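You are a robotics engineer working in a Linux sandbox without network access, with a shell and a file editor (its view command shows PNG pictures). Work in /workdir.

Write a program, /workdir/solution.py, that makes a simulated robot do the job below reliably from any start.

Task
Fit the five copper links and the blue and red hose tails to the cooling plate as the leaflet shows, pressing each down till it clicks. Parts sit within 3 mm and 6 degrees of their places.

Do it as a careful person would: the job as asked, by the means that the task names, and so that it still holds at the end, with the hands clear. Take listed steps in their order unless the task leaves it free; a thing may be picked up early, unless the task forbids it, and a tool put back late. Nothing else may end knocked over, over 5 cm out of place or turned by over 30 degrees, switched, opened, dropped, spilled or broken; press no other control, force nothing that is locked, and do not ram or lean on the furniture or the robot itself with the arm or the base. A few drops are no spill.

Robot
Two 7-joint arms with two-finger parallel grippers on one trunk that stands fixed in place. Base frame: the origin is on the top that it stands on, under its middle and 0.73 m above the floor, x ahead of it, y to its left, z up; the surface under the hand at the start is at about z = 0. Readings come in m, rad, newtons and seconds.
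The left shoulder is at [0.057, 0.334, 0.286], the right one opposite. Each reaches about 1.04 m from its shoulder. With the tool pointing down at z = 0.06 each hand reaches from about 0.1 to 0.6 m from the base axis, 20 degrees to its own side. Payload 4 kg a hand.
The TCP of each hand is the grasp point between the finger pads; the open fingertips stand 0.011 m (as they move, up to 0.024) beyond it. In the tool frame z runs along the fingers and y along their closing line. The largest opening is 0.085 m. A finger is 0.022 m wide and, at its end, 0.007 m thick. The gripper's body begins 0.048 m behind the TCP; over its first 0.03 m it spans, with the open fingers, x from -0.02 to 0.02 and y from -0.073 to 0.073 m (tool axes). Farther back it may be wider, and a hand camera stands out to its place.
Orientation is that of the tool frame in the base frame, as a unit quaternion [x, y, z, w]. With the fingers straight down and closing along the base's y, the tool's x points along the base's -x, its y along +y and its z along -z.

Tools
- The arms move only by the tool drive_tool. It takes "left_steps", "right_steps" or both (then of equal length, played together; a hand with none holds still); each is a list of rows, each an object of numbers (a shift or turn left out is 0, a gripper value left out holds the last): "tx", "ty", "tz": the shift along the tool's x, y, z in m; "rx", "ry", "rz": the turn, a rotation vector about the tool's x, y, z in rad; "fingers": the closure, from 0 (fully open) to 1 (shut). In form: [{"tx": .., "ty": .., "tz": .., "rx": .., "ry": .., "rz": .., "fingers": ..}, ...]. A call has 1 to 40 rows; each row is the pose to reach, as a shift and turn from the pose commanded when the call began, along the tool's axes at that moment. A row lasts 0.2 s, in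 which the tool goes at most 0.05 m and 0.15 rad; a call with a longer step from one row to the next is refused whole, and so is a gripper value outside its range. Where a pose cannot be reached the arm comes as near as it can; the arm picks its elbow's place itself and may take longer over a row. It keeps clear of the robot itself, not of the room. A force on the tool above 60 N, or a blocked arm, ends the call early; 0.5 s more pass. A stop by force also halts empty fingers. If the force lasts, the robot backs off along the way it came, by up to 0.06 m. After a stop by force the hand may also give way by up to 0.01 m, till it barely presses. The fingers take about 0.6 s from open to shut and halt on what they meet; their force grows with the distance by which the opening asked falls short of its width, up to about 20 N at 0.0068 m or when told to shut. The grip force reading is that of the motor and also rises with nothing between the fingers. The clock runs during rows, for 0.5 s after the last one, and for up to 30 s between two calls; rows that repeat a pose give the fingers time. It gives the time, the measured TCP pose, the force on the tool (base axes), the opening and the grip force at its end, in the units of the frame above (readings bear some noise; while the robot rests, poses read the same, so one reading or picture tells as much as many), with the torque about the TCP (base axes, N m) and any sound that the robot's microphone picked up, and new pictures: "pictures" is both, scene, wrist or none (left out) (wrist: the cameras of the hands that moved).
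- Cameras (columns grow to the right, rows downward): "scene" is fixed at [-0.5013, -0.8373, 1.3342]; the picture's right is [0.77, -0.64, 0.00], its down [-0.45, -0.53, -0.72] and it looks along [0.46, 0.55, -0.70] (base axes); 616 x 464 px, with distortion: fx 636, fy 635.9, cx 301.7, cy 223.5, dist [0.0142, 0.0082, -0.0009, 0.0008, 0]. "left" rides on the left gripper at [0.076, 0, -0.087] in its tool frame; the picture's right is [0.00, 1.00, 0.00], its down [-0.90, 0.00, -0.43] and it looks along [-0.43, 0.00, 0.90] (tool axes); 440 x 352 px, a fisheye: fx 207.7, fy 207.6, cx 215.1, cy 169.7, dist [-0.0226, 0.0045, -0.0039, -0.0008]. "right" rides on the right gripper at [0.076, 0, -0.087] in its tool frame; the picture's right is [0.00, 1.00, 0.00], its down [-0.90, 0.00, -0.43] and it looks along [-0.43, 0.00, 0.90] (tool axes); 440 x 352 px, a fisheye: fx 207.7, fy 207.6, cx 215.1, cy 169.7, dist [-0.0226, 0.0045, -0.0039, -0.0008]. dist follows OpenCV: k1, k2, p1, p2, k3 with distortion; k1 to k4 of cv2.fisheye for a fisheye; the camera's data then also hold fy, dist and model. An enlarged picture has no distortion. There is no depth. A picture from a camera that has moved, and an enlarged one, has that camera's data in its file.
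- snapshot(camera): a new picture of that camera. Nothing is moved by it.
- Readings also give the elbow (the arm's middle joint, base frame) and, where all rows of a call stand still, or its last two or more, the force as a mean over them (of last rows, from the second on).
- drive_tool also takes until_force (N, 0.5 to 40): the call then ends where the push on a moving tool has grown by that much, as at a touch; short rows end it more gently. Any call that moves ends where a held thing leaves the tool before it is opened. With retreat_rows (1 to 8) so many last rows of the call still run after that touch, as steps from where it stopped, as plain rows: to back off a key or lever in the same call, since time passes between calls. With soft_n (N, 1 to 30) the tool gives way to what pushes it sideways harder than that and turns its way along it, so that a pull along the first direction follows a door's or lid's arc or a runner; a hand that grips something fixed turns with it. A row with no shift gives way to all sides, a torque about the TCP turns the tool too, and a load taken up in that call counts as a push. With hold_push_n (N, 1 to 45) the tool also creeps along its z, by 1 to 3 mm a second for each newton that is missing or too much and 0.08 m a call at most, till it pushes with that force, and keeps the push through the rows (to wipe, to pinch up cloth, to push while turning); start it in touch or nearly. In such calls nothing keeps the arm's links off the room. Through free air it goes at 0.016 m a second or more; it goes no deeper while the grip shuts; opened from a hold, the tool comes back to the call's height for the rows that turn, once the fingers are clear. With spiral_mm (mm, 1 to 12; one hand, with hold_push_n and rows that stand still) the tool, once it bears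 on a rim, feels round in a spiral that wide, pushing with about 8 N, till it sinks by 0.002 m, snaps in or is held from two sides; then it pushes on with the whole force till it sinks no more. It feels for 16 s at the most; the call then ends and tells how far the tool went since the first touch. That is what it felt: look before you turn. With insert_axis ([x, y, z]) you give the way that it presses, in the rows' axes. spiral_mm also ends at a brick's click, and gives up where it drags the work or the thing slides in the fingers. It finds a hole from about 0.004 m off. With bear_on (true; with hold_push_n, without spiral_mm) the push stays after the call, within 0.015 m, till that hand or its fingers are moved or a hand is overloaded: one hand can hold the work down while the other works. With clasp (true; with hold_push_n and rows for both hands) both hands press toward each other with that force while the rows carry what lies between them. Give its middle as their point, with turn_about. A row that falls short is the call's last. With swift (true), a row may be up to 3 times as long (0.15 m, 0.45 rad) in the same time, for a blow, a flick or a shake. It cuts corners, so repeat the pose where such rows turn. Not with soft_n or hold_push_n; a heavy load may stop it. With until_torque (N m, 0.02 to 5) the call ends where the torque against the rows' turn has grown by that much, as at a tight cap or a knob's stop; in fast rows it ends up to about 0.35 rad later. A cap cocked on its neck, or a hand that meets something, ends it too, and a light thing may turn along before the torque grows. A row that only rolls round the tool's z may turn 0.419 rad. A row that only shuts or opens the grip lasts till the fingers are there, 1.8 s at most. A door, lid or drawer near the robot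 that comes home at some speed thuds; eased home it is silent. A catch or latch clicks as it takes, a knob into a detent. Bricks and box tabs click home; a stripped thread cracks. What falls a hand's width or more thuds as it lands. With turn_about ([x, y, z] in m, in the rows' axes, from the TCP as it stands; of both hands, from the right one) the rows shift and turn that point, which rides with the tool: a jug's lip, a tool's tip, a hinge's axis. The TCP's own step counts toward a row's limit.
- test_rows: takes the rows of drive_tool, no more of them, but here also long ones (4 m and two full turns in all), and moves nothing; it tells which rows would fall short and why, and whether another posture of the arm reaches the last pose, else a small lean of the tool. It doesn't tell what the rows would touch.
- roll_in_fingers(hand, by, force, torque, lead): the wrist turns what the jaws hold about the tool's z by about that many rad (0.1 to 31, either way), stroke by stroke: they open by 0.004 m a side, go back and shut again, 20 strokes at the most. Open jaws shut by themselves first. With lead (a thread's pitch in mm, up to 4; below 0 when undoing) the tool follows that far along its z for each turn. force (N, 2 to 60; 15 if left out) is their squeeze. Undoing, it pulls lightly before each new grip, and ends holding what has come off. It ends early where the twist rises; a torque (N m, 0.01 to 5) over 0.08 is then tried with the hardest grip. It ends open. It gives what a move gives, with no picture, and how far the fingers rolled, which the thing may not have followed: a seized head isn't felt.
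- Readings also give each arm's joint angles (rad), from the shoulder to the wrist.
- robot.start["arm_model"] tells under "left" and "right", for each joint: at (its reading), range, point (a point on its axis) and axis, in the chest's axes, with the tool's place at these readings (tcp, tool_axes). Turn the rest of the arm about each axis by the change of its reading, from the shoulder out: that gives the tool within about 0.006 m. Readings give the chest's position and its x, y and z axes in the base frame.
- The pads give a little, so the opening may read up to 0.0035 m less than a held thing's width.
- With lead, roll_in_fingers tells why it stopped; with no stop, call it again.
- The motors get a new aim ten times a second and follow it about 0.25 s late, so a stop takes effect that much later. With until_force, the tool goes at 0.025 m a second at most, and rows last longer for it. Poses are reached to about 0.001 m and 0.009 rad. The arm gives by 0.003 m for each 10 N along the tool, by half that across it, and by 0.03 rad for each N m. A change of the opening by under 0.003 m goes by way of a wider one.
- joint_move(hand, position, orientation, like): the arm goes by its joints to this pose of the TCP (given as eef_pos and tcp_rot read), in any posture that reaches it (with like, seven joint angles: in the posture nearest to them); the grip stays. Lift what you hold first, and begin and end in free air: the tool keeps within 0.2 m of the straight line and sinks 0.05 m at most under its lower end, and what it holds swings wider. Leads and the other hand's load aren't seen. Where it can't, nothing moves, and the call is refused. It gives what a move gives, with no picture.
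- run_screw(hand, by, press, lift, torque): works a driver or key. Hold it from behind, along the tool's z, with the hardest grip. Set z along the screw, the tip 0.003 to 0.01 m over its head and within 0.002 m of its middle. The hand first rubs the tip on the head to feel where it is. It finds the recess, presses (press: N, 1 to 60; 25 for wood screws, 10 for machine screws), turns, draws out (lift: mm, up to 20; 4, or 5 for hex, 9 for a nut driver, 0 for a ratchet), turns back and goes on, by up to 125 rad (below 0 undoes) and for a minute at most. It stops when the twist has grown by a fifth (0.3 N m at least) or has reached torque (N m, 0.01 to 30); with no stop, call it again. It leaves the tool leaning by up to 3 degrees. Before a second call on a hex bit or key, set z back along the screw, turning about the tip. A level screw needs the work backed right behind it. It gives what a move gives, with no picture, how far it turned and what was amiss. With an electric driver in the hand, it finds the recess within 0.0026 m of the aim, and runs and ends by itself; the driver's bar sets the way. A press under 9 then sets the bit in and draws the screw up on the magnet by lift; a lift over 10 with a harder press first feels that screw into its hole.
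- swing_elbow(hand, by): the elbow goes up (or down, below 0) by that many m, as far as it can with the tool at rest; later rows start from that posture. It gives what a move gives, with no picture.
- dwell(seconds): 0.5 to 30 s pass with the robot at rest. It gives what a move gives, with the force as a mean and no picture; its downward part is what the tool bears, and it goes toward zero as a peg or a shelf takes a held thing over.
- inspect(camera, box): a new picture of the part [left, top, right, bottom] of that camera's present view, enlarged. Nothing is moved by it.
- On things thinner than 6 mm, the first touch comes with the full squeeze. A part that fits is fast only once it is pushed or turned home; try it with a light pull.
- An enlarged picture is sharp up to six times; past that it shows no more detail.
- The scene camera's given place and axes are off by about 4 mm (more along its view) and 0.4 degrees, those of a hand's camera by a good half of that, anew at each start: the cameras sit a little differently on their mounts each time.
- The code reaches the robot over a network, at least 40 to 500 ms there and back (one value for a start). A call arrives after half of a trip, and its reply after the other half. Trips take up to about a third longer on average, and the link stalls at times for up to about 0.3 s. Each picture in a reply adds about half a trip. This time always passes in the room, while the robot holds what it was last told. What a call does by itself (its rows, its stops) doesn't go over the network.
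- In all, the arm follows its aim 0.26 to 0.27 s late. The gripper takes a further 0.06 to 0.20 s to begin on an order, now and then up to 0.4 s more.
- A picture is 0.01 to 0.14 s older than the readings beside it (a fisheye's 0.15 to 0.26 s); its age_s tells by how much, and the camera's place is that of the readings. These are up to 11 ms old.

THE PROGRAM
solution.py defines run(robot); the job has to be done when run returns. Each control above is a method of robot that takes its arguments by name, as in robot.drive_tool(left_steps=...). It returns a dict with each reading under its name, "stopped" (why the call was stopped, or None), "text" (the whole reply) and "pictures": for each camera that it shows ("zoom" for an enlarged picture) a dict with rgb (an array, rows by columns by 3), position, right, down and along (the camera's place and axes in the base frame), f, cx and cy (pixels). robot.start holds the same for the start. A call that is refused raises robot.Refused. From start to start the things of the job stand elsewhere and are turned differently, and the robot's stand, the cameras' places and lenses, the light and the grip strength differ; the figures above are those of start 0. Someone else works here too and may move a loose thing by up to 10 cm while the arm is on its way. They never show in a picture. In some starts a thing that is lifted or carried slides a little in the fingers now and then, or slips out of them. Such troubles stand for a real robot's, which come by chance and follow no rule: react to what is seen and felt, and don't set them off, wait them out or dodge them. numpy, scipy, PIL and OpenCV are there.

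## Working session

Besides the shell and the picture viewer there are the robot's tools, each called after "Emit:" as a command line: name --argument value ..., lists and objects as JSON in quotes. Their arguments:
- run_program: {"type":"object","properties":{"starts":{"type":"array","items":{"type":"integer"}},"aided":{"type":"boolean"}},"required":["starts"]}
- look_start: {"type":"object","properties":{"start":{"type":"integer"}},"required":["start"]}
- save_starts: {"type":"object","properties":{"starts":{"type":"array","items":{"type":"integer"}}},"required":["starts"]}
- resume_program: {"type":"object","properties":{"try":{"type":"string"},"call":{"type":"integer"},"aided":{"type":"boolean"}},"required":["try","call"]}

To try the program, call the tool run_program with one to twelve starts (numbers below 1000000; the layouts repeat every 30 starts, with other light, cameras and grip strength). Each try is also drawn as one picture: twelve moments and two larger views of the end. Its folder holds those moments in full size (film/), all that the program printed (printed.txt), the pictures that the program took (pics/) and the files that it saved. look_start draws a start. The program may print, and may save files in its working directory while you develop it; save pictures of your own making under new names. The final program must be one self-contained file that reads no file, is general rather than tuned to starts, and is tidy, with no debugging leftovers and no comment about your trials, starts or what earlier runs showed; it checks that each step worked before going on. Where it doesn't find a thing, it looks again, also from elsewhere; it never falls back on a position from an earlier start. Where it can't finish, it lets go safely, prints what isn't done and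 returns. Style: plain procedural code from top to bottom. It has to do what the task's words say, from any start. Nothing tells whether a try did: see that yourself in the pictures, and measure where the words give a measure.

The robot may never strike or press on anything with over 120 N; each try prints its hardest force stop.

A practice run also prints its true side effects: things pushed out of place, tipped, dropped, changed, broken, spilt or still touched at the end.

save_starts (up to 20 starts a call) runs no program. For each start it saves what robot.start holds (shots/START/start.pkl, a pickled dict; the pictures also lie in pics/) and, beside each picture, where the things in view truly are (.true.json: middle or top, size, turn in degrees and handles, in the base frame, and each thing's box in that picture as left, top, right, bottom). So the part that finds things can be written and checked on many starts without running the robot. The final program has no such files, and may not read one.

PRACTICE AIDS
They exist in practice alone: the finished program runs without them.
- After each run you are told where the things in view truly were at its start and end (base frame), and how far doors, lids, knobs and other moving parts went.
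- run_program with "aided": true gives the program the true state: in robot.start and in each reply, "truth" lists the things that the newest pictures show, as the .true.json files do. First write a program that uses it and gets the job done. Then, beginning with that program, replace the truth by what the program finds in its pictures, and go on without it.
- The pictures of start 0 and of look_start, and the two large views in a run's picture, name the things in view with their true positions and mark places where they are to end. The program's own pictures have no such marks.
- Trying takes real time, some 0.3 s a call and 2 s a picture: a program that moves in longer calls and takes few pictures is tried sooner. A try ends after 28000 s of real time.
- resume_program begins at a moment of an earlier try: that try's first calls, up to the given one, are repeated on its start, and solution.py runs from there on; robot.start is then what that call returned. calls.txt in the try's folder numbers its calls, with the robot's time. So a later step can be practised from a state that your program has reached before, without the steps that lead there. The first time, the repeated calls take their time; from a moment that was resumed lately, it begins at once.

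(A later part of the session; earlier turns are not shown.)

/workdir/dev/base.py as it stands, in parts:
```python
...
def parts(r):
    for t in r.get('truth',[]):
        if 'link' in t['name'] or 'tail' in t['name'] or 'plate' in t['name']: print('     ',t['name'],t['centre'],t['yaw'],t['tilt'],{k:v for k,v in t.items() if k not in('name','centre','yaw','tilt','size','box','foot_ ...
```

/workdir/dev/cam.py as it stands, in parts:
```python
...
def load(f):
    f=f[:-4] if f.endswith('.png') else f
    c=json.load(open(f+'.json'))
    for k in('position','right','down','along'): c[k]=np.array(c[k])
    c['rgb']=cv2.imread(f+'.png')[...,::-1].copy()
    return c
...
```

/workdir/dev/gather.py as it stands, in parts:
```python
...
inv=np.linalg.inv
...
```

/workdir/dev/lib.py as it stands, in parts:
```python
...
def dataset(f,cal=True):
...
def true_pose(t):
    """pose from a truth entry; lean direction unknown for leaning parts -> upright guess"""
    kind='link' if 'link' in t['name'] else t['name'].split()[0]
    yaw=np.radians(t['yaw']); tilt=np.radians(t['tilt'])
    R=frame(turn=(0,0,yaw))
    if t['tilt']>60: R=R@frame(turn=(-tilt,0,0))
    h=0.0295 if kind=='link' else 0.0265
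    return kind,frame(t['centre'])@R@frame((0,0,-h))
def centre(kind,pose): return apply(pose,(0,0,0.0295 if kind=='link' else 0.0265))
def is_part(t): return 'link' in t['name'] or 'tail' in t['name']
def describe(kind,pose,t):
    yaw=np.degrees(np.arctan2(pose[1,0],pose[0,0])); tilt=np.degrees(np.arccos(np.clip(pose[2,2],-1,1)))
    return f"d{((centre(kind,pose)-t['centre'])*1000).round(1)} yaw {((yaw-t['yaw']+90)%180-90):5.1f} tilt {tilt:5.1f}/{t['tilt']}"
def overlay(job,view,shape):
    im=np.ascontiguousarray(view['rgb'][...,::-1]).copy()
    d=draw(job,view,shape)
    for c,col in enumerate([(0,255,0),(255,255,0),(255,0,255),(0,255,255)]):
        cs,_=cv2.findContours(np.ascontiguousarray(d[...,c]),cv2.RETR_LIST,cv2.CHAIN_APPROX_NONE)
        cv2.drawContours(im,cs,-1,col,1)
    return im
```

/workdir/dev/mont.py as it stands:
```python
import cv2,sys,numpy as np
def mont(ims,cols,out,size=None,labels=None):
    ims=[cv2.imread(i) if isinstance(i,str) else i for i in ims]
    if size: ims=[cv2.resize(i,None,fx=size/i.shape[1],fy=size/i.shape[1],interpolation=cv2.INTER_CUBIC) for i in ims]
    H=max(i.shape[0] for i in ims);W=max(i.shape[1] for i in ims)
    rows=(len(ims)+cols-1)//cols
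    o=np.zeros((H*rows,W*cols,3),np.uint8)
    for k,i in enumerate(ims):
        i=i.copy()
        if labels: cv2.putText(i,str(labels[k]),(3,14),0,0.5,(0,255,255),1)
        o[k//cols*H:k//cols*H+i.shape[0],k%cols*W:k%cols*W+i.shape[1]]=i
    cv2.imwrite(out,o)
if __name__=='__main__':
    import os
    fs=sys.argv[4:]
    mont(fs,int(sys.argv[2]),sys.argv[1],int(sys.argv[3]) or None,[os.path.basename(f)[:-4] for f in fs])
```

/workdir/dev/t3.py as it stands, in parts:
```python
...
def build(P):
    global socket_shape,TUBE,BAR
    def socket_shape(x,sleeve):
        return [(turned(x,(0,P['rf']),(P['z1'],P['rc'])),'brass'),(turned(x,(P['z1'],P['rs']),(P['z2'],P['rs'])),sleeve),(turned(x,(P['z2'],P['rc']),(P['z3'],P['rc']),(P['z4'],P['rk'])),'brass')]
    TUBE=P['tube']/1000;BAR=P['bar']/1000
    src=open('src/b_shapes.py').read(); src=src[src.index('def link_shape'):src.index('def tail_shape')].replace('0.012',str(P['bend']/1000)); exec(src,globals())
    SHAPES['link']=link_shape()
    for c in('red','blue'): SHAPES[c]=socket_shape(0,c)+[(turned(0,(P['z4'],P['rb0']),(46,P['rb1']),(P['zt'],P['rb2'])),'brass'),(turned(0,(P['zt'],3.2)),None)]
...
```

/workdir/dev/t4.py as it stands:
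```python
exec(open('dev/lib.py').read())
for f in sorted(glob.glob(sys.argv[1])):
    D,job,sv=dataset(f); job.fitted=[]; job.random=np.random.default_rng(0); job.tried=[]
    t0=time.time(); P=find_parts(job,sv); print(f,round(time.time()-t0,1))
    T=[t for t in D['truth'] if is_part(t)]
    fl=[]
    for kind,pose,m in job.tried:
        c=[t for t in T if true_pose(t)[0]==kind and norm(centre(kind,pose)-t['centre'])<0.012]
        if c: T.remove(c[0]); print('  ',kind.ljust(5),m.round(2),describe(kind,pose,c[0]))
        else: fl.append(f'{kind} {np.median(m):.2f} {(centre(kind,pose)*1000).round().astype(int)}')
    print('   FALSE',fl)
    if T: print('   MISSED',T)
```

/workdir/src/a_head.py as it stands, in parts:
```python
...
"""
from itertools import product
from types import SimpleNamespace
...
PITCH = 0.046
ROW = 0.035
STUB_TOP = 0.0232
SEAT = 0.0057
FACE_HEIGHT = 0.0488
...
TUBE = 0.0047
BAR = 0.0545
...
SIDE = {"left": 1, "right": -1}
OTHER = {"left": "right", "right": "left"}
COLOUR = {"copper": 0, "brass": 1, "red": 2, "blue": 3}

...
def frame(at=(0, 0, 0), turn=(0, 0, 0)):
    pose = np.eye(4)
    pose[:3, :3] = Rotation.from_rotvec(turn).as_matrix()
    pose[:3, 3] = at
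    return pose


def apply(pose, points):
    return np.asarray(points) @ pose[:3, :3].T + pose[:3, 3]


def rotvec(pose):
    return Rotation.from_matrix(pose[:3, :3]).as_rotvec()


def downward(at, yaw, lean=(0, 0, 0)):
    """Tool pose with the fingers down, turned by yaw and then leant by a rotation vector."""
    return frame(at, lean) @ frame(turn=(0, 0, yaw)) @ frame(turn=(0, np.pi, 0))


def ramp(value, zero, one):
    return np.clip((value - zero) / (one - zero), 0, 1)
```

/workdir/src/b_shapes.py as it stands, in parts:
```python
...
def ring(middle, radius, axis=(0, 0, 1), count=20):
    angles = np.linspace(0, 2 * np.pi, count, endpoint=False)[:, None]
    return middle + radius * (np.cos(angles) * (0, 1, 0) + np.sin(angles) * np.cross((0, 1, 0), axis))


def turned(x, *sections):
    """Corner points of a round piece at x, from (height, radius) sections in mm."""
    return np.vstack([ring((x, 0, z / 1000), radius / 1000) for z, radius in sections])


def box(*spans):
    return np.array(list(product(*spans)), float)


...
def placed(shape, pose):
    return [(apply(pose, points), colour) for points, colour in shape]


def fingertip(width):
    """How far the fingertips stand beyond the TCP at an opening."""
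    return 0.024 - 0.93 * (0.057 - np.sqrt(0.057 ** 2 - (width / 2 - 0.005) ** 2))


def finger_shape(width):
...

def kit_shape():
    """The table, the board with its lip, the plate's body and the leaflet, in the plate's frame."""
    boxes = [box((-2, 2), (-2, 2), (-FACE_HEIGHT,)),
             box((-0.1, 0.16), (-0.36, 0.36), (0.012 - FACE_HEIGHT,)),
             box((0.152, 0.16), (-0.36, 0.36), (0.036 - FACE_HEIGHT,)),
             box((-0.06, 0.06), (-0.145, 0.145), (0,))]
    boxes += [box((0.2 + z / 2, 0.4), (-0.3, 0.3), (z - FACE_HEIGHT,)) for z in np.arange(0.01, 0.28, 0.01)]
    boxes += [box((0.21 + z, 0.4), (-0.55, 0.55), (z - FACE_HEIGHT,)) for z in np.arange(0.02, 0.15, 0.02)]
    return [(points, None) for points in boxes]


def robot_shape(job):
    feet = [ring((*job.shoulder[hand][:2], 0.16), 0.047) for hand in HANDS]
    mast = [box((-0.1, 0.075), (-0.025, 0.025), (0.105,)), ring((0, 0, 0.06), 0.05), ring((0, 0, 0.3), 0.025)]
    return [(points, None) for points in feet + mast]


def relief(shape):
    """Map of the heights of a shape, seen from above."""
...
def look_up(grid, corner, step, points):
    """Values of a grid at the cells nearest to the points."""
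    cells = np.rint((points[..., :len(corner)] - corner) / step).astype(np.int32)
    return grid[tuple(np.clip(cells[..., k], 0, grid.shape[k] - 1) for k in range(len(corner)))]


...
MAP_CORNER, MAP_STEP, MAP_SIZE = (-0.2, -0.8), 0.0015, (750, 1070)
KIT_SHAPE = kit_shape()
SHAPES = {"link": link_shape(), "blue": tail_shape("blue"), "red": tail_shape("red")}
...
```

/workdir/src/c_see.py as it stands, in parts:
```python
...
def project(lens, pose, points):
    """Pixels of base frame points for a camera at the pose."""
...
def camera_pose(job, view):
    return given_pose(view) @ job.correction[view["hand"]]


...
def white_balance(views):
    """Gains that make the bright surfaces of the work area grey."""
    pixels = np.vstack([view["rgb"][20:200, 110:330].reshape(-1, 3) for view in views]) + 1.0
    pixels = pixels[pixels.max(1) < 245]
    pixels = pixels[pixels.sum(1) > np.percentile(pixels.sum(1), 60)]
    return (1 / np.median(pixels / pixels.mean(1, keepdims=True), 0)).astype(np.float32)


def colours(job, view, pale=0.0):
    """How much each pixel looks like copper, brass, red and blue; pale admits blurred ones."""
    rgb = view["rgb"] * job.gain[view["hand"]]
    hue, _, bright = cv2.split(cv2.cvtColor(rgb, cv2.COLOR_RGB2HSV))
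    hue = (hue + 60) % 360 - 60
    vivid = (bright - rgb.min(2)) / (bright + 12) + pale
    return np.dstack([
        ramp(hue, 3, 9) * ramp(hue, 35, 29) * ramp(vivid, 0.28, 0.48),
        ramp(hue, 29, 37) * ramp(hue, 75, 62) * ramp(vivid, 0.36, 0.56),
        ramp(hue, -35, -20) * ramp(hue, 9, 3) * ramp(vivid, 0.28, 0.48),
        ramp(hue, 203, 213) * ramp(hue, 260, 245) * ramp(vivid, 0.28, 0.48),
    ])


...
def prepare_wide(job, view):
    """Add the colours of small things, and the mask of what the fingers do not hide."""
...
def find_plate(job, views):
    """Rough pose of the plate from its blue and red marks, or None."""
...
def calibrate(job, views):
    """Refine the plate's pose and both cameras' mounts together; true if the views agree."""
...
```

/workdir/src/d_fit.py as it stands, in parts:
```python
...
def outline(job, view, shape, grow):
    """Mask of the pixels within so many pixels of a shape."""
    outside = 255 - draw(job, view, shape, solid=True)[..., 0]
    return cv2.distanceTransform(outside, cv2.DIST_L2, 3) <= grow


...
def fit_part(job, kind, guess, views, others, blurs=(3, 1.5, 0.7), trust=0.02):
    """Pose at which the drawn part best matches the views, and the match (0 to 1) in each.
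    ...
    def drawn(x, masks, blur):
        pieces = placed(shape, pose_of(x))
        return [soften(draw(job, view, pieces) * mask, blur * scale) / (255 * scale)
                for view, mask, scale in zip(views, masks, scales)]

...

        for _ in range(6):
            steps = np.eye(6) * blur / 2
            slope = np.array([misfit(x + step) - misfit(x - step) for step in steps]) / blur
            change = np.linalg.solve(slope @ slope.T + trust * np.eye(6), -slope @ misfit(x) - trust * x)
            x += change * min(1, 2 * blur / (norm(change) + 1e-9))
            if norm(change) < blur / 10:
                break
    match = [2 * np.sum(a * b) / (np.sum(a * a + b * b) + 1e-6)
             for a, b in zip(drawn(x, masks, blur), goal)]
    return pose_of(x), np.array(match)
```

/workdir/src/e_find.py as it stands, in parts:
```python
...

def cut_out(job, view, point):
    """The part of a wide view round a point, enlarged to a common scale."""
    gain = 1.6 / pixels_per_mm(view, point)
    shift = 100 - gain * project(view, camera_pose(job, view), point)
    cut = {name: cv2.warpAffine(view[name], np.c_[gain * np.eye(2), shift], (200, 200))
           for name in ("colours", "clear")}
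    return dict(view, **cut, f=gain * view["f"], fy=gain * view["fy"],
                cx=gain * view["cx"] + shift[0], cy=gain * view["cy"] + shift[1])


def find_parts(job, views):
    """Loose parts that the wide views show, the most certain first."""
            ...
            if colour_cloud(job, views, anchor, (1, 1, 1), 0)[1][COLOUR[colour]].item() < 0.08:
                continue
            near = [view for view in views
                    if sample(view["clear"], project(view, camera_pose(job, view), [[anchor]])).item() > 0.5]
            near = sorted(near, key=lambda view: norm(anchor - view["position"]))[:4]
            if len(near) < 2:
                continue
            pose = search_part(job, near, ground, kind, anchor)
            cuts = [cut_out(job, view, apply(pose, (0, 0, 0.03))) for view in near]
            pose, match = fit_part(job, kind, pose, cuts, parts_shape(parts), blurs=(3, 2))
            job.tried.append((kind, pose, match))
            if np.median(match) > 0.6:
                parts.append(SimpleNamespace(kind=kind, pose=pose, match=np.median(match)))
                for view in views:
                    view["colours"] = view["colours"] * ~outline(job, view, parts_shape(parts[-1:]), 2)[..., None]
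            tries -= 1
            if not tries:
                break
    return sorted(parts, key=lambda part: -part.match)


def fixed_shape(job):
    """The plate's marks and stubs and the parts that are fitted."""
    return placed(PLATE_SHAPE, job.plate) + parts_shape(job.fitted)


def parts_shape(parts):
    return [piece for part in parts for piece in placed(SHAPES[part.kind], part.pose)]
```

```bash
cd /workdir && python3 - <<'E'
s=open('src/c_see.py').read()
s=s.replace("ramp(hue, 3, 9) * ramp(hue, 35, 29)","ramp(hue, 9, 15) * ramp(hue, 33, 27)")
s=s.replace("ramp(hue, 29, 37) * ramp(hue, 75, 62) * ramp(vivid, 0.36, 0.56)","ramp(hue, 29, 36) * ramp(hue, 75, 62) * ramp(vivid, 0.42, 0.58)")
s=s.replace("ramp(hue, -35, -20) * ramp(hue, 9, 3)","ramp(hue, -35, -20) * ramp(hue, 15, 9)")
s=s.replace("ramp(hue, 203, 213)","ramp(hue, 200, 210)")
open('src/c_see.py','w').write(s)
s=open('src/d_fit.py').read()
s=s.replace('''    match = [2 * np.sum(a * b) / (np.sum(a * a + b * b) + 1e-6)
             for a, b in zip(drawn(x, masks, blur), goal)]
''','''    match = [2 * np.sum(a * b) / (np.sum(a * a + b * b) + 1e-6) * min(1, 3 * a.sum() / (whole.sum() + 1e-6))
             for a, b, whole in zip(drawn(x, masks, blur), goal, drawn(x, [1] * len(views), blur))]
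''')
open('src/d_fit.py','w').write(s)
s=open('dev/t4.py').read()
s=s.replace("print('  ',kind.ljust(5),m.round(2),describe(kind,pose,c[0]))","print('  ',kind.ljust(5),m.round(2),describe(kind,pose,c[0])) if kind!='link' or np.median(m)<0.93 else 0")
s=s.replace("else: fl.append","elif np.median(m)>0.45: fl.append")
open('dev/t4.py','w').write(s)
E
python3 dev/t4.py 'runs/01[01]*/data.pkl'
```

```text
runs/010_start13/data.pkl 12.9
   red   [0.79 0.9  0.93 0.92] d[0.7 0.7 0. ] yaw -30.9 tilt   2.3/0
   blue  [0.96 0.92 0.94 0.96] d[0.6 1.  0.4] yaw -78.5 tilt   2.6/0
   FALSE ['link 0.57 [498 365  45]', 'link 0.51 [567  74  45]']
runs/011_start14/data.pkl 7.1
   link  [0.92 0.91] d[ 1.   1.5 -1. ] yaw   1.5 tilt  22.9/23
   link  [0.94 0.97 0.85 0.9 ] d[1.  1.4 0.2] yaw   0.4 tilt  98.0/98
   red   [0.92 0.88 0.87 0.85] d[1.1 1.3 1. ] yaw -15.6 tilt   5.2/0
   blue  [0.91 0.92 0.89 0.65] d[1.1 1.1 1.1] yaw   9.4 tilt   5.0/0
   FALSE ['link 0.56 [501 417  33]', 'link 0.82 [451 -43  46]']
   MISSED [{'name': 'copper link', 'centre': [0.45, -0.031, 0.042], 'size': [0.065, 0.019, 0.059], 'yaw': -89.0, 'tilt': 0, 'foot_top_z': [0.012, 0.071]}]
runs/011_start16/data.pkl 6.8
   link  [0.91 0.93 0.9  0.93] d[0.  0.4 0.2] yaw   0.5 tilt   4.1/0
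   red   [0.85 0.82 0.91 0.84] d[ 0.9  0.9 -0.9] yaw -63.0 tilt   4.5/0
   blue  [0.93 0.92 0.81 0.9 ] d[-0.2  0.6  1.1] yaw -13.5 tilt  89.2/92
   FALSE ['link 0.57 [460 412  44]', 'link 0.59 [453 432  36]']
runs/011_start28/data.pkl 7.1
   red   [0.88 0.83 0.87 0.88] d[0.5 0.  0.6] yaw -63.3 tilt   5.0/0
   blue  [0.94 0.86 0.87 0.82] d[-1.6  0.6 -1. ] yaw  -1.6 tilt  90.1/92
   FALSE ['link 0.51 [508 289  26]', 'link 0.52 [537 278  34]', 'link 0.50 [504 262  22]']
runs/011_start31/data.pkl 7.8
   link  [0.95 0.95 0.88 0.91] d[-0.3  1.2 -0.1] yaw   1.1 tilt  15.0/16
   link  [0.93 0.92 0.91 0.93] d[ 1.5  0.2 -0.4] yaw   0.4 tilt  96.9/98
   red   [0.91 0.85 0.85 0.66] d[0.9 0.7 0.7] yaw  -1.0 tilt   6.4/0
   blue  [0.96 0.96 0.82] d[0.3 0.7 0.2] yaw   9.4 tilt   4.6/0
   FALSE ['link 0.59 [501 366  43]', 'link 0.47 [594  -6  29]', 'link 0.46 [ 470 -288   28]', 'link 0.47 [428 -11  36]']
runs/011_start6/data.pkl 8.8
   red   [0.88 0.85 0.89 0.84] d[0.5 0.7 0.5] yaw  -1.1 tilt  90.4/92
   blue  [0.94 0.96 0.95 0.91] d[0.3 0.5 0.6] yaw -23.1 tilt   3.2/0
   FALSE ['link 0.52 [506 338  29]']
runs/011_start9/data.pkl 8.4
   red   [0.94 0.92 0.71] d[ 0.2  1.4 -0.1] yaw  -7.5 tilt  92.3/92
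   blue  [0.92 0.93 0.81] d[0.7 0.5 1.6] yaw  -1.4 tilt   4.7/0
   FALSE ['link 0.53 [502 266  29]', 'link 0.51 [506 287  32]']
```

```bash
cd /workdir && cat > dev/t6.py <<'E'
exec(open('dev/lib.py').read())
D,job,sv=dataset('runs/011_start14/data.pkl'); job.fitted=[]; job.random=np.random.default_rng(0); job.tried=[]
P=find_parts(job,sv)
p=min(P,key=lambda p:norm(p.pose[:2,3]-(.45,-.04)))
print(p.pose)
ims=[]
for v in sorted(sv,key=lambda v:norm(v['position']-p.pose[:3,3]))[:4]:
    u=project(v,camera_pose(job,v),centre('link',p.pose)).round().astype(int)
    for im in (overlay(job,v,placed(SHAPES['link'],p.pose)),v['rgb'][...,::-1],(v['colours'][...,[3,1,0]]*255*v['clear'][...,None]).astype(np.uint8)):
        ims.append(cv2.getRectSubPix(np.ascontiguousarray(im),(100,100),tuple(map(float,u))))
mont(ims,6,'pics/m1.png',size=280)
SHAPES['stub']=[(turned(0,(0.5,8.3),(5,8.3)),'brass'),(turned(0,(5,4.7),(22,4.7)),'brass'),(turned(0,(23,3)),None)]
for f in sorted(glob.glob('runs/01[01]*/data.pkl'))[:4]:
    D,job,sv=dataset(f)
    V=[d['pic'] for d in D['data'] if d['tag']=='plate']
    for v in V: v['colours']=colours(job,v); v['clear']=np.ones(v['rgb'].shape[:2])
    o=[]
    for k in (1,4,7,10):
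        q,m=fit_part(job,'stub',job.plate@frame(STUBS[k]),V,[],blurs=(1.5,1))
        o.append((apply(inv(job.plate)@q,(0,0,0.008))*1000).round(1))
    print(np.array(o).ravel(),m.round(2))
E
python3 dev/t6.py
```

```text
[[ 0.0219  0.9998 -0.0019  0.4514]
 [-0.4538  0.0116  0.891  -0.0696]
 [ 0.8908 -0.0187  0.454   0.0331]
 [ 0.      0.      0.      1.    ]]
[-33.7 -69.4   8.3 -33.5  70.    7.2  34.9 -69.    9.4  35.1  69.9   6.8] [0.82 0.86 0.43 0.54 0.76 0.67 0.9  0.89]
[-34.1 -70.    5.8 -34.4  69.9   6.   34.9 -69.6   8.   35.1  68.7   8.9] [0.87 0.9  0.66 0.88 0.8  0.83 0.88 0.87]
[-33.4 -68.    9.9 -33.7  69.5   7.7  35.  -69.3   8.2  35.1  69.1   7.6] [0.82 0.89 0.62 0.85 0.8  0.79 0.88 0.88]
[-33.3 -68.8   8.7 -33.5  69.5   6.7  35.  -68.9   8.7  34.8  69.1   8.6] [0.88 0.91 0.71 0.9  0.88 0.86 0.91 0.91]
```

View /workdir/pics/m1.png

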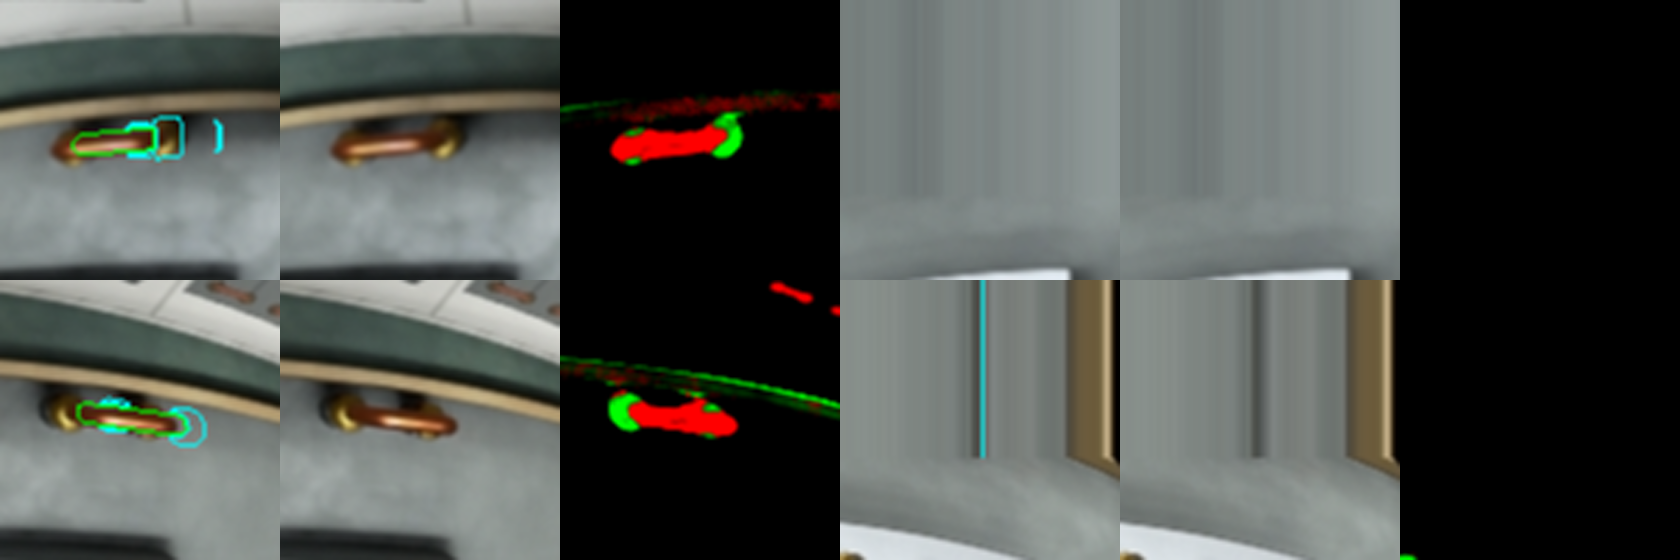

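```bash
cd /workdir
cat dev/base.py; grep -n -i -E "spiral|snap" runs/00[6-9]*/calls.txt | cut -c1-400 | head; grep -h -i -E "snap|sank" runs/00[6-9]*/printed.txt | cut -c1-700 | head -8
```

```text
import numpy as np, cv2, pickle, time
from scipy.spatial.transform import Rotation as Rot

def pose_of(r,h):
    return np.array(r[h+'_eef_pos'],float), Rot.from_quat(r[h+'_tcp_rot']).as_matrix()
def down(yaw=0,pitch=0):
    return Rot.from_euler('z',yaw,degrees=True).as_matrix()@Rot.from_euler('y',pitch,degrees=True).as_matrix()@np.diag([-1.,1,-1])
class A:
    def __init__(s,robot):
        s.r=robot; s.last=robot.start
        s.cmd={h:pose_of(robot.start,h) for h in('left','right')}
    def go(s,h,p,R=None,fingers=None,step=0.04,hold=0,**kw):
        p0,R0=s.cmd[h]
        if R is None: R=R0
        p=np.array(p,float)
        d=R0.T@(p-p0); rv=Rot.from_matrix(R0.T@R).as_rotvec()
        n=max(1,int(np.ceil(max(np.linalg.norm(d)/step,np.linalg.norm(rv)/0.14))))
        rows=[]
        for i in list(range(1,n+1))+[n]*hold:
            row=dict(zip(('tx','ty','tz','rx','ry','rz'),map(float,np.r_[d,rv]*i/n)))
            if fingers is not None: row['fingers']=fingers
            rows.append(row)
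        r=s.r.drive_tool(**{h+'_steps':rows},**kw)
        s.last=r
        s.cmd[h]=(p,R) if not r['stopped'] and np.linalg.norm(pose_of(r,h)[0]-p)<0.02 else pose_of(r,h)
        q,Q=pose_of(r,h)
        if getattr(s,'v',1): print(h,'->',np.round(p,4),'err',np.round((q-p)*1000,1),'rot',np.round(Rot.from_matrix(Q@R.T).as_rotvec(),3),'F',r[h+'_wrist_force'],'w',r[h+'_grip_width'],(r['stopped'] or '')[:70],r.get('heard'),'t',r['time_s'])
        return r
def proj(c,P):
    Q=(np.asarray(P)-c['position'])@np.array([c['right'],c['down'],c['along']]).T
    if c.get('model')=='fisheye':
        r=np.hypot(Q[...,0],Q[...,1])+1e-12; t=np.arctan2(r,Q[...,2]); k=c['dist']
        s=t*(1+k[0]*t**2+k[1]*t**4+k[2]*t**6+k[3]*t**8)/r
    else: s=1/Q[...,2]
    return np.stack([c['f']*Q[...,0]*s+c['cx'],c.get('fy',c['f'])*Q[...,1]*s+c['cy']],-1)
def zoom(a,h,P,rad):
    c=dict(a.r.start['pictures'][h]); p0,R0=pose_of(a.r.start,h); p,R=pose_of(a.last,h)
    c['position']=p+R@R0.T@(c['position']-p0)
    for k in('right','down','along'): c[k]=R@R0.T@c[k]
    u=proj(c,P); s=max(37,rad/np.linalg.norm(np.array(P)-c['position'])*c['f'])
    box=[int(max(0,u[0]-s)),int(max(0,u[1]-s)),int(min(440,u[0]+s)),int(min(352,u[1]+s))]
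    return a.r.inspect(camera=h,box=box)
def extra(r):
    print('   ',[l for l in r['text'].split('\n') if not l.startswith(('left_','right_','chest','time_s','left joints','right joints'))])
def parts(r):
    for t in r.get('truth',[]):
        if 'link' in t['name'] or 'tail' in t['name'] or 'plate' in t['name']: print('     ',t['name'],t['centre'],t['yaw'],t['tilt'],{k:v for k,v in t.items() if k not in('name','centre','yaw','tilt','size','box','foot_top_z')})
    ['heard: snap', "stopped in row 1 (left hand): the force on the tool changed by as much as was asked; the commanded pose now lies on the row's line, as far along as the tool got"]
left -> [0.3495 0.103  0.1285] err [ -2.5  -2.9 -13.3] rot [ 0.038 -0.013  0.003] F [0.3, -1.5, 0.4] w 0.0098 stopped in row 3 (left hand): it sank and bears again, or is held from snap t 104.4
    ['the left tool went since the first touch: [-0.0018, -0.0027, -0.0032]', 'heard: snap', 'stopped in row 3 (left hand): it sank and bears again, or is held from two sides; the commanded pose is now the measured one']
right -> [ 0.3495 -0.058   0.124 ] err [ -1.8  -1.9 -16.4] rot [ 0.006 -0.008 -0.002] F [-0.4, 0.6, 0.1] w 0.0107 stopped in row 3 (right hand): it sank and bears again, or is held fro snap t 207.8
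    ['the right tool went since the first touch: [-0.0016, -0.0028, -0.0178]', 'heard: snap', 'stopped in row 3 (right hand): it sank and bears again, or is held from two sides; the commanded pose is now the measured one']
```

```bash
cd /workdir && python3 - <<'E'
s=open('src/a_head.py').read()
s=s.replace("ROW = 0.035","ROW = 0.0342")
a=s.index('def downward'); b=s.index('def ramp')
s=s[:a]+'''def downward(at, heading, lean=(0, 0, 0)):
    """Tool pose with the fingers down and the camera toward the heading, then leant over."""
    return frame(at, lean) @ frame(turn=(0, 0, heading)) @ frame(turn=(np.pi, 0, 0))


def heading_of(pose):
    return np.arctan2(pose[..., 1, 0] + pose[..., 0, 1], pose[..., 0, 0] - pose[..., 1, 1])


def tilt_of(pose):
    """Angle between a frame's z and straight up."""
    return np.arccos(np.clip(pose[..., 2, 2], -1, 1))


def middle_of(pose):
    return apply(pose, (0, 0, 0.03))


def raised(pose, height):
    return frame((0, 0, height)) @ pose


def backed(pose, distance):
    return pose @ frame((0, 0, -distance))


'''+s[b:]
s=s.replace('COLOUR = {','''CRUISE = 0.21
CARRY = 0.13
APPROACH = 0.06
MARGINS = (0.0015, 0.003, 0.006, 0.01, 0.015)
MARGIN_COSTS = np.array([np.inf, 6, 3, 1.2, 0.4, 0])
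COLOUR = {''')
open('src/a_head.py','w').write(s)
s=open('src/b_shapes.py').read()
s=s.replace('''def kit_shape''','''def hand_points(width, opening):
    """Points over the whole hand, with the room that the fingers take as they shut on a width."""
    pieces = [points + (0, 0, fingertip(width) - fingertip(opening)) for points, _ in finger_shape(opening)]
    pieces += [box((-0.023, 0.023), (-0.075, 0.075), (-0.08, -0.05)),
               box((0.02, 0.1), (-0.027, 0.027), (-0.125, -0.07)),
               box((0, 0.085), (-0.048, 0.048), (-0.175, -0.135))]
    lines = [np.linspace(a, b, int(norm(a - b) / 0.006) + 2) for points in pieces for a, b in combinations(points, 2)]
    points = np.vstack(pieces + lines + [ring((0, 0, z), 0.049) for z in np.arange(-0.35, -0.075, 0.01)])
    cell = np.where(points[:, 2:] > -0.04, 0.004, 0.012)
    return points[np.unique(np.floor(points / cell), axis=0, return_index=True)[1]]


def kit_shape''')
open('src/b_shapes.py','w').write(s)
s=open('src/a_head.py').read().replace("from itertools import product","from itertools import combinations, product")
open('src/a_head.py','w').write(s)
E
cat > src/f_move.py <<'E'


# ---------------------------------------------------------------- moving the arms

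def tool_pose(job, hand):
    return frame(job.state[hand + "_eef_pos"], Rotation.from_quat(job.state[hand + "_tcp_rot"]).as_rotvec())


def wrist_of(job, hand, pose):
    """The wrist's place from the shoulder, its bearing, and the hand's twist from that bearing."""
    out = pose[..., :3, 3] - 0.31 * pose[..., :3, 2] - job.shoulder[hand]
    bearing = np.arctan2(out[..., 1], out[..., 0])
    return out, bearing, (heading_of(pose) - bearing + np.pi) % (2 * np.pi) - np.pi


def off_shoulder(job, hand, pose):
    """The pose, shifted outward if the wrist would come too near to the shoulder."""
    out = wrist_of(job, hand, pose)[0]
    least = np.sqrt(max(0.252 ** 2 - out[2] ** 2, 0.16 ** 2))
    return frame(out * (1, 1, 0) * max(least / norm(out[:2]) - 1, 0)) @ pose


def route(job, hand, stops, pace=1.0):
    """Poses along the stops, turning the hand the way round that its last joint allows."""
    poses = []
    for pair in zip(stops, stops[1:]):
        headings = [sum(wrist_of(job, hand, pose)[1:]) for pose in pair]
        first, last = (np.r_[pose[:3, 3], heading, rotvec(pose @ inv(downward((0, 0, 0), heading)))]
                       for pose, heading in zip(pair, headings))
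        way = last - first
        count = max(norm(way[:3]) / 0.036, (abs(way[3]) + norm(way[4:])) / 0.135) / pace
        speeds = np.ones(int(count) + 1) if pace > 1 else np.r_[0.4, np.ones(int(count)), 0.6, 0.25]
        for share in np.cumsum(speeds) / speeds.sum():
            at = first + share * way
            poses.append(off_shoulder(job, hand, downward(at[:3], at[3], at[4:])))
    return poses


def rows_for(start, poses, opening=None):
    steps = [inv(start) @ pose for pose in poses]
    rows = [dict(zip(("tx", "ty", "tz", "rx", "ry", "rz"), map(float, [*step[:3, 3], *rotvec(step)])))
            for step in steps]
    return rows if opening is None else [dict(row, fingers=1 - opening / 0.085) for row in rows]


def drive(job, hand, poses, opening=None, **options):
    """Play the poses; true if nothing stopped the arm."""
    start = tool_pose(job, hand)
    for k in range(0, len(poses), 22):
        rows = rows_for(start, poses[k:k + 22], opening)
        job.state = job.robot.drive_tool(**{hand + "_steps": rows}, **options)
        if job.state["stopped"]:
            return False
        start = poses[k:k + 22][-1]
    return True


def move(job, hand, stops, opening=None):
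    """Go through the stops and come to rest; true if the last one was reached."""
    poses = route(job, hand, [tool_pose(job, hand)] + stops)
    done = drive(job, hand, poses + poses[-1:] * 3, opening)
    return done and norm((tool_pose(job, hand) - poses[-1])[:3, 3]) < 0.006


def creep(job, hand, goal, force, step=0.005):
    """Go slowly to a pose close by; true if it got there without meeting the force."""
    start = tool_pose(job, hand)
    way = inv(start) @ goal
    count = int(max(norm(way[:3, 3]) / step, norm(rotvec(way)) / 0.03)) + 1
    poses = [start @ frame(share * way[:3, 3], share * rotvec(way)) for share in np.arange(1, count + 1) / count]
    return drive(job, hand, poses + [goal], until_force=force)


def set_fingers(job, hand, opening):
    drive(job, hand, [tool_pose(job, hand)] * 3, opening)


def cruising(pose):
    return raised(pose, max(CRUISE - pose[2, 3], 0))


def swing(job, hand, goal):
    """Rise, then go by the joints to a pose in free air, elbow up; true if the arm got there."""
    here, goal = tool_pose(job, hand), off_shoulder(job, hand, goal)
    if here[2, 3] < CRUISE - 0.02:
        move(job, hand, [cruising(here)])
    _, bearing, twist = wrist_of(job, hand, goal)
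    like = [-SIDE[hand] * bearing, 0.2, 0, 1.9, 0, 1, -SIDE[hand] * twist]
    try:
        job.state = job.robot.joint_move(hand=hand, position=goal[:3, 3].tolist(), like=list(map(float, like)),
                                         orientation=Rotation.from_matrix(goal[:3, :3]).as_quat().tolist())
    except job.robot.Refused:
        return False
    return not job.state["stopped"]


def park(job, hand):
    """Put a hand beside the work, where its camera sees the plate."""
    place = job.plate[:3, 3] * (1, 1, 0) + (0.06, 0.37 * SIDE[hand], 0.26)
    goal = downward(place, 0, (-0.6 * SIDE[hand], 0, 0))
    if norm(tool_pose(job, hand)[:3, 3] - place) > 0.02 and not swing(job, hand, goal):
        move(job, hand, [cruising(tool_pose(job, hand)), goal])


def within_reach(job, hand, stops, opening):
    here = tool_pose(job, hand)
    rows = rows_for(here, route(job, hand, [here] + stops, pace=4), opening)
    try:
        text = job.robot.test_rows(**{hand + "_steps": rows})["text"]
    except job.robot.Refused:
        return False
    return "fall short" not in text


# ---------------------------------------------------------------- looking

def close_view(job, hand, point, radius=0.06):
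    """An enlarged picture round a point, with its colours and without the fingers."""
    wide = job.robot.start["pictures"][hand]
    pose = tool_pose(job, hand) @ job.mount[hand]
    size = np.array(wide["rgb"].shape[1::-1])
    half = np.clip(radius / norm(point - pose[:3, 3]) * wide["f"], 37, 150)
    pixel = np.clip(project(wide, pose, point), half, size - half)
    area = [int(value) for value in (*(pixel - half), *(pixel + half))]
    view = dict(job.robot.inspect(camera=hand, box=area)["pictures"]["zoom"], hand=hand)
    view["colours"] = colours(job, view)
    fingers = [piece for side in HANDS
               for piece in placed(finger_shape(job.state[side + "_grip_width"])[:6], tool_pose(job, side))]
    view["clear"] = (~outline(job, view, fingers, 0)).astype(np.float32)
    return view


def wide_views(job, hand, shake):
    """Wide pictures of a hand's half of the table; shake moves the viewpoints at random."""
    park(job, OTHER[hand])
    views = []
    for k, (x, y) in enumerate([(0.33, 0.47), (0.22, 0.37), (0.21, 0.09), (0.41, 0.05), (0.3, 0.2), (0.41, 0.31)]):
        jitter = shake * job.random.uniform(-1, 1, 3)
        pose = downward((x + 0.03 * jitter[0], y * SIDE[hand] + 0.06 * jitter[1], 0.23), 0.7 * jitter[2])
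        if k == 0:
            swing(job, hand, pose)
        move(job, hand, [pose], 0.085)
        views.append(dict(job.robot.snapshot(camera=hand)["pictures"][hand], hand=hand))
    return views


def plate_views(job, hand):
    """Enlarged pictures of the plate from three sides and from the hand's parking place."""
    park(job, OTHER[hand])
    views, middle = [], job.plate[:3, 3]
    for k, (height, heading) in enumerate([(0.2, SIDE[hand] * 1.4), (0.16, 0), (0.155, -SIDE[hand] * 1.57)]):
        pose = downward(middle + (-0.01, 0, height), heading)
        if k == 0:
            swing(job, hand, pose)
        move(job, hand, [pose])
        views.append(close_view(job, hand, middle, 0.14))
    park(job, hand)
    job.state = job.robot.dwell(seconds=0.6)
    return views + [close_view(job, hand, middle, 0.1)]


def survey(job):
    """Look over the whole table; find the plate if it is new or has moved, and the loose parts."""
    views = [view for hand in HANDS for view in wide_views(job, hand, shake=job.surveys > 0)]
    job.surveys += 1
    job.gain = job.gain or {hand: white_balance([view for view in views if view["hand"] == hand]) for hand in HANDS}
    for view in views:
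        prepare_wide(job, view)
    plate = find_plate(job, views)
    if plate is not None and (not job.calibrated or norm(plate[:3, 3] - job.plate[:3, 3]) > 0.01):
        job.plate = plate
        job.calibrated = calibrate(job, [view for hand in HANDS[::-1] for view in plate_views(job, hand)])
    job.loose = find_parts(job, views) if job.calibrated else []
    dev_survey(job, views)  # dev
E
cat > src/g_plan.py <<'E'


# ---------------------------------------------------------------- choosing a grip and a place

def make_grips(kind):
    """Ways to hold a part: by a link's bar or a tail's barb from above, or across a socket."""
    ways = []
    for pitch, roll in product(np.radians([0, -15, 15, -28, 28, -42, 42]), np.radians([0, -15, 15, -28, 28])):
        if kind == "link":
            ways.append(((0, 0, BAR), roll, 0, pitch, 0.02, 2 * TUBE, 2 * abs(pitch) + 3 * abs(roll)))
        elif roll == 0:
            ways.append(((0, 0, 0.032 + 0.008 * np.tan(abs(pitch))), 0, 0, pitch, 0, 0.01, 2 * abs(pitch)))
    sockets = (-PITCH / 2, PITCH / 2) if kind == "link" else (0,)
    for x, side, pitch, past in product(sockets, (-1, 1), np.radians([57, 65, 80, 98, 115]), (0.0075, 0.0055)):
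        depth = (past - 0.011 * abs(np.cos(pitch))) / np.sin(pitch)
        ways.append(((x, 0, 0.0145), 0, np.pi / 2, side * pitch, depth, 0.0196, 4 - 400 * past))
    grips = []
    for point, roll, spin, pitch, depth, width, cost in ways:
        pose = frame(point, (roll, 0, 0)) @ downward((0, 0, 0), spin) @ frame(turn=(0, pitch, 0))
        for room, extra in ((0.02, 0), (0.009, 1.5)):
            grips.append(SimpleNamespace(pose=backed(pose, fingertip(width) - depth), width=width,
                                         opening=width + room, cost=cost + extra))
    return grips


def spun(kind, pose):
    """The poses in which a part looks the same as in this one."""
    angles = np.linspace(0, 2 * np.pi, 2 if kind == "link" else 24, endpoint=False)
    return np.array([pose @ frame(turn=(0, 0, angle)) for angle in angles])


def surroundings(job, part):
    """Height maps of everything but this part, spread sideways by each of the margins."""
    others = [other for other in job.loose if other is not part]
    heights = relief(placed(KIT_SHAPE, job.plate) + fixed_shape(job) + robot_shape(job) + parts_shape(others))
    sizes = [2 * round(margin / MAP_STEP) + 1 for margin in MARGINS]
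    return np.dstack([cv2.dilate(heights, cv2.getStructuringElement(cv2.MORPH_ELLIPSE, (size, size)))
                      for size in sizes])


def pose_costs(job, hand, tools, grip, heights):
    """How awkward each tool pose is for the arm and how tight for the hand; infinite if impossible."""
    out, _, twist = wrist_of(job, hand, tools)
    reach, lean = norm(out, axis=1), np.pi - tilt_of(tools)
    inward = -np.sum(tools[:, :2, 2] * out[:, :2], axis=1) / norm(out[:, :2], axis=1)
    bend = np.arcsin(np.clip(inward, -1, 1)) + np.interp(reach, (0.25, 0.5, 0.72), (0.3, 1, 1.5)) + out[:, 2] / reach
    costs = (2 * ramp(reach, 0.55, 0.72) + 2 * ramp(reach, 0.3, 0.25) + 0.1 * abs(twist)
             + 3 * ramp(abs(twist), 1.9, 2.8) + 0.5 * lean + 3 * ramp(bend, 1.7, 2.2))
    costs[(reach < 0.254) | (reach > 0.72) | (abs(twist) > 2.8) | (lean > 1.2) | (bend > 2.2) | (out[:, 0] < -0.05)] = np.inf
    usable = np.isfinite(costs)
    points = hand_points(grip.width, grip.opening)
    points = np.vstack([points, points[::3] - (0, 0, APPROACH / 2), points[::3] - (0, 0, APPROACH)])
    points = points @ tools[usable, :3, :3].transpose(0, 2, 1) + tools[usable, None, :3, 3]
    free = (points[..., 2:] - 0.001 > look_up(heights, MAP_CORNER, MAP_STEP, points)).all(1)
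    costs[usable] += MARGIN_COSTS[free.sum(1)]
    return costs


def free_spots(job, heights, near):
    """Open, level places to set a part down, with a cost each."""
    level = cv2.morphologyEx(heights[..., 0], cv2.MORPH_GRADIENT, np.ones((3, 3), np.uint8)) < 0.001
    room = cv2.distanceTransform(level.astype(np.uint8), cv2.DIST_L2, 3) * MAP_STEP
    spots = box(np.arange(0.22, 0.43, 0.02), np.arange(-0.45, 0.46, 0.02), (0,))
    spots[:, 2] = look_up(heights[..., 0], MAP_CORNER, MAP_STEP, spots)
    room = look_up(room, MAP_CORNER, MAP_STEP, spots)
    costs = 6 * ramp(room, 0.08, 0.04) + 2 * norm(spots - near, axis=1) + 2 * (spots[:, 2] < 0.006)
    costs[(room < 0.042) | (spots[:, 2] > 0.02)] = np.inf
    chosen = []
    while np.isfinite(costs.min()) and len(chosen) < 8:
        best = np.argmin(costs)
        chosen.append((spots[best], costs[best]))
        costs[norm(spots - spots[best], axis=1) < 0.07] = np.inf
    return chosen


def places_for(job, part, aim, seat, heights):
    """Poses that a part may be brought to, and their costs: on its seat, standing or lying."""
    if aim == "seat":
        poses = spun(part.kind, seat)
        return poses, np.zeros(len(poses))
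    rests = [np.eye(4)]
    if aim == "lie":
        tilt = 1.71 if part.kind == "link" else 1.6
        rests = [frame((0, 0, 0.0098), (side * tilt, 0, 0)) @ frame((0, 0, -0.018)) for side in (-1, 1)]
    places = [(frame(spot, (0, 0, heading)) @ rest, cost) for spot, cost in free_spots(job, heights, part.pose[:3, 3])
              for heading in np.arange(12) * np.pi / 6 for rest in rests]
    poses, costs = np.reshape([pose for pose, _ in places], (-1, 4, 4)), np.array([cost for _, cost in places])
    if aim == "lie":
        costs += np.min([grip.cost + pose_costs(job, hand, poses @ frame(turn=(0, 0, spin)) @ grip.pose, grip, heights)
                         for hand in HANDS for spin in (0, np.pi) for grip in GRIPS[part.kind]
                         if 1.1 < slant(grip) < 1.2 and grip.cost < 1.1], axis=0)
    return poses, costs


def slant(grip):
    """Angle between the fingers and the part's sockets."""
    return np.pi - tilt_of(grip.pose)


def suits(grip, aim):
    return {"seat": slant(grip) < 0.55, "stand": slant(grip) < 1.2, "lie": slant(grip) > 0.9}[aim]


def plans_for(job, part, aim, seat):
    """Ways to take a part and bring it to the aim, the best first."""
    heights = surroundings(job, part)
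    starts, plans = spun(part.kind, part.pose), []
    places, place_costs = places_for(job, part, aim, seat, heights)
    for hand, grip in product(HANDS, GRIPS[part.kind]):
        if not suits(grip, aim) or not len(places):
            continue
        take = pose_costs(job, hand, starts @ grip.pose, grip, heights)
        if np.isfinite(take.min()):
            leave = place_costs + pose_costs(job, hand, places @ grip.pose, grip, heights)
            plans += [SimpleNamespace(hand=hand, grip=grip, aim=aim, start=starts[i], place=places[k],
                                      cost=grip.cost + take[i] + leave[k])
                      for i, k in zip(np.argsort(take)[:2], np.argsort(leave)[:2])]
    return sorted((plan for plan in plans if np.isfinite(plan.cost)), key=lambda plan: plan.cost)


GRIPS = {kind: make_grips(kind) for kind in SHAPES}
E
python3 - <<'E'
s=open('/workdir/src/b_shapes.py').read()
s=s.replace("def hand_points","@cache\ndef hand_points")
open('/workdir/src/b_shapes.py','w').write(s)
s=open('/workdir/src/a_head.py').read().replace("from itertools","from functools import cache\nfrom itertools")
open('/workdir/src/a_head.py','w').write(s)
s=open('/workdir/src/e_find.py').read()
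s=s.replace('''def cut_out''','''def tidied(kind, pose):
    """The pose made plumb if it nearly is, and with a level x where a tail leaves that open."""
    if tilt_of(pose) < 0.16:
        spin = np.arctan2(pose[1, 0], pose[0, 0]) if kind == "link" else 0
        return frame(middle_of(pose) - (0, 0, 0.03), (0, 0, spin))
    if kind == "link":
        return pose
    return pose @ frame(turn=(0, 0, np.arctan2(-pose[2, 0], pose[2, 1])))


def cut_out''')
s=s.replace("kind=kind, pose=pose, match","kind=kind, pose=tidied(kind, pose), match").replace("            job.tried.append((kind, pose, match))\n","            job.tried.append((kind, pose, match))  # dev\n").replace("> 0.6:","> 0.66:").replace("apply(pose, (0, 0, 0.03))","middle_of(pose)")
open('/workdir/src/e_find.py','w').write(s)
E
cat > dev/t7.py <<'E'
# offline planning on the true layouts (leaning parts taken as upright, lying ones both ways)
exec(open('dev/lib.py').read())
import json
for s in map(int,sys.argv[1:]) if len(sys.argv)>1 else range(30):
    T=json.load(open(f'shots/{s}/pics/000_scene.true.json'))['things']
    c=[t for t in T if t['name']=='cooling plate'][0]['centre']
    job=SimpleNamespace(plate=frame((c[0],c[1],FACE_HEIGHT)),fitted=[],shoulder={h:np.array([.06,.33*SIDE[h],.286]) for h in HANDS})
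    job.loose=[SimpleNamespace(kind=true_pose(t)[0],pose=true_pose(dict(t,tilt=t['tilt']*(t['tilt']>60)))[1],t=t) for t in T if is_part(t) and t['centre'][2]<.2]
    o=[];t0=time.time()
    for p in job.loose:
      p0=p.pose
      for flip in ((0,180) if p.t['tilt']>60 else (0,)):
        if flip: p.pose=true_pose(dict(p.t,yaw=p.t['yaw']+180))[1]
        x,y={'link':(-ROW,0),'blue':(ROW,.115),'red':(ROW,-.115)}[p.kind]
        for aim in('seat','stand','lie'):
            P=plans_for(job,p,aim,job.plate@frame((x,y,SEAT)))
            if P: break
        if not P: o.append(f"NONE{p.kind}{p.t['centre'][:2]}{flip}")
        elif aim!='seat' or P[0].cost>2.5: o.append(f"{p.kind[0]}{'*'*(p.t['tilt']>60)}{p.t['centre'][:2]}:{aim} {P[0].hand[0]} c{P[0].cost:.1f} sl{np.degrees(slant(P[0].grip)):.0f}")
      p.pose=p0
    print(s,round(time.time()-t0),' | '.join(o),flush=True)
E
python3 dev/t7.py
```

```text
0 7 l*[0.16, -0.137]:lie l c2.9 sl98 | l*[0.16, -0.137]:stand l c2.9 sl57
1 2 l*[0.173, 0.304]:stand l c6.1 sl57 | l*[0.173, 0.304]:lie r c5.4 sl115
2 2 
3 2 
4 2 
5 1 
6 3 r*[0.177, -0.14]:lie l c3.3 sl80 | r*[0.177, -0.14]:stand l c5.7 sl65
7 1 
8 3 l*[0.151, -0.239]:lie l c6.2 sl98 | l*[0.151, -0.239]:stand l c6.3 sl65
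9 4 l*[0.163, -0.244]:lie l c3.5 sl65 | l*[0.163, -0.244]:lie l c3.7 sl98 | r*[0.377, -0.488]:stand r c4.7 sl65 | r*[0.377, -0.488]:stand r c4.1 sl57
10 1 
11 3 NONEred[0.486, -0.249]0
12 2 l[0.114, 0.021]:seat r c2.8 sl28
13 1 
14 4 l*[0.164, -0.061]:stand l c4.7 sl65 | l*[0.164, -0.061]:lie l c3.5 sl98
15 3 l*[0.159, -0.159]:stand l c5.8 sl65 | l*[0.159, -0.159]:lie l c3.7 sl115
16 3 b*[0.118, 0.031]:lie l c3.2 sl98 | b*[0.118, 0.031]:lie r c3.2 sl80
17 3 l*[0.108, 0.183]:lie r c4.0 sl98 | l*[0.108, 0.183]:stand r c3.3 sl65
18 4 l*[0.113, 0.175]:lie r c3.2 sl80 | l*[0.113, 0.175]:lie r c3.2 sl80
19 2 
20 2 
21 1 
22 1 
23 1 
24 1 
25 1 
26 2 r*[0.174, -0.222]:stand l c8.4 sl65 | r*[0.174, -0.222]:stand r c4.2 sl57
27 3 l*[0.169, 0.296]:stand l c3.6 sl57 | l*[0.169, 0.296]:lie r c4.3 sl115
28 4 l*[0.167, 0.09]:lie r c2.9 sl98 | l*[0.167, 0.09]:lie r c2.8 sl98 | NONEblue[0.173, -0.307]0 | NONEblue[0.173, -0.307]180
29 3 l*[0.158, 0.051]:lie l c3.2 sl80 | l*[0.158, 0.051]:stand r c6.4 sl65
```

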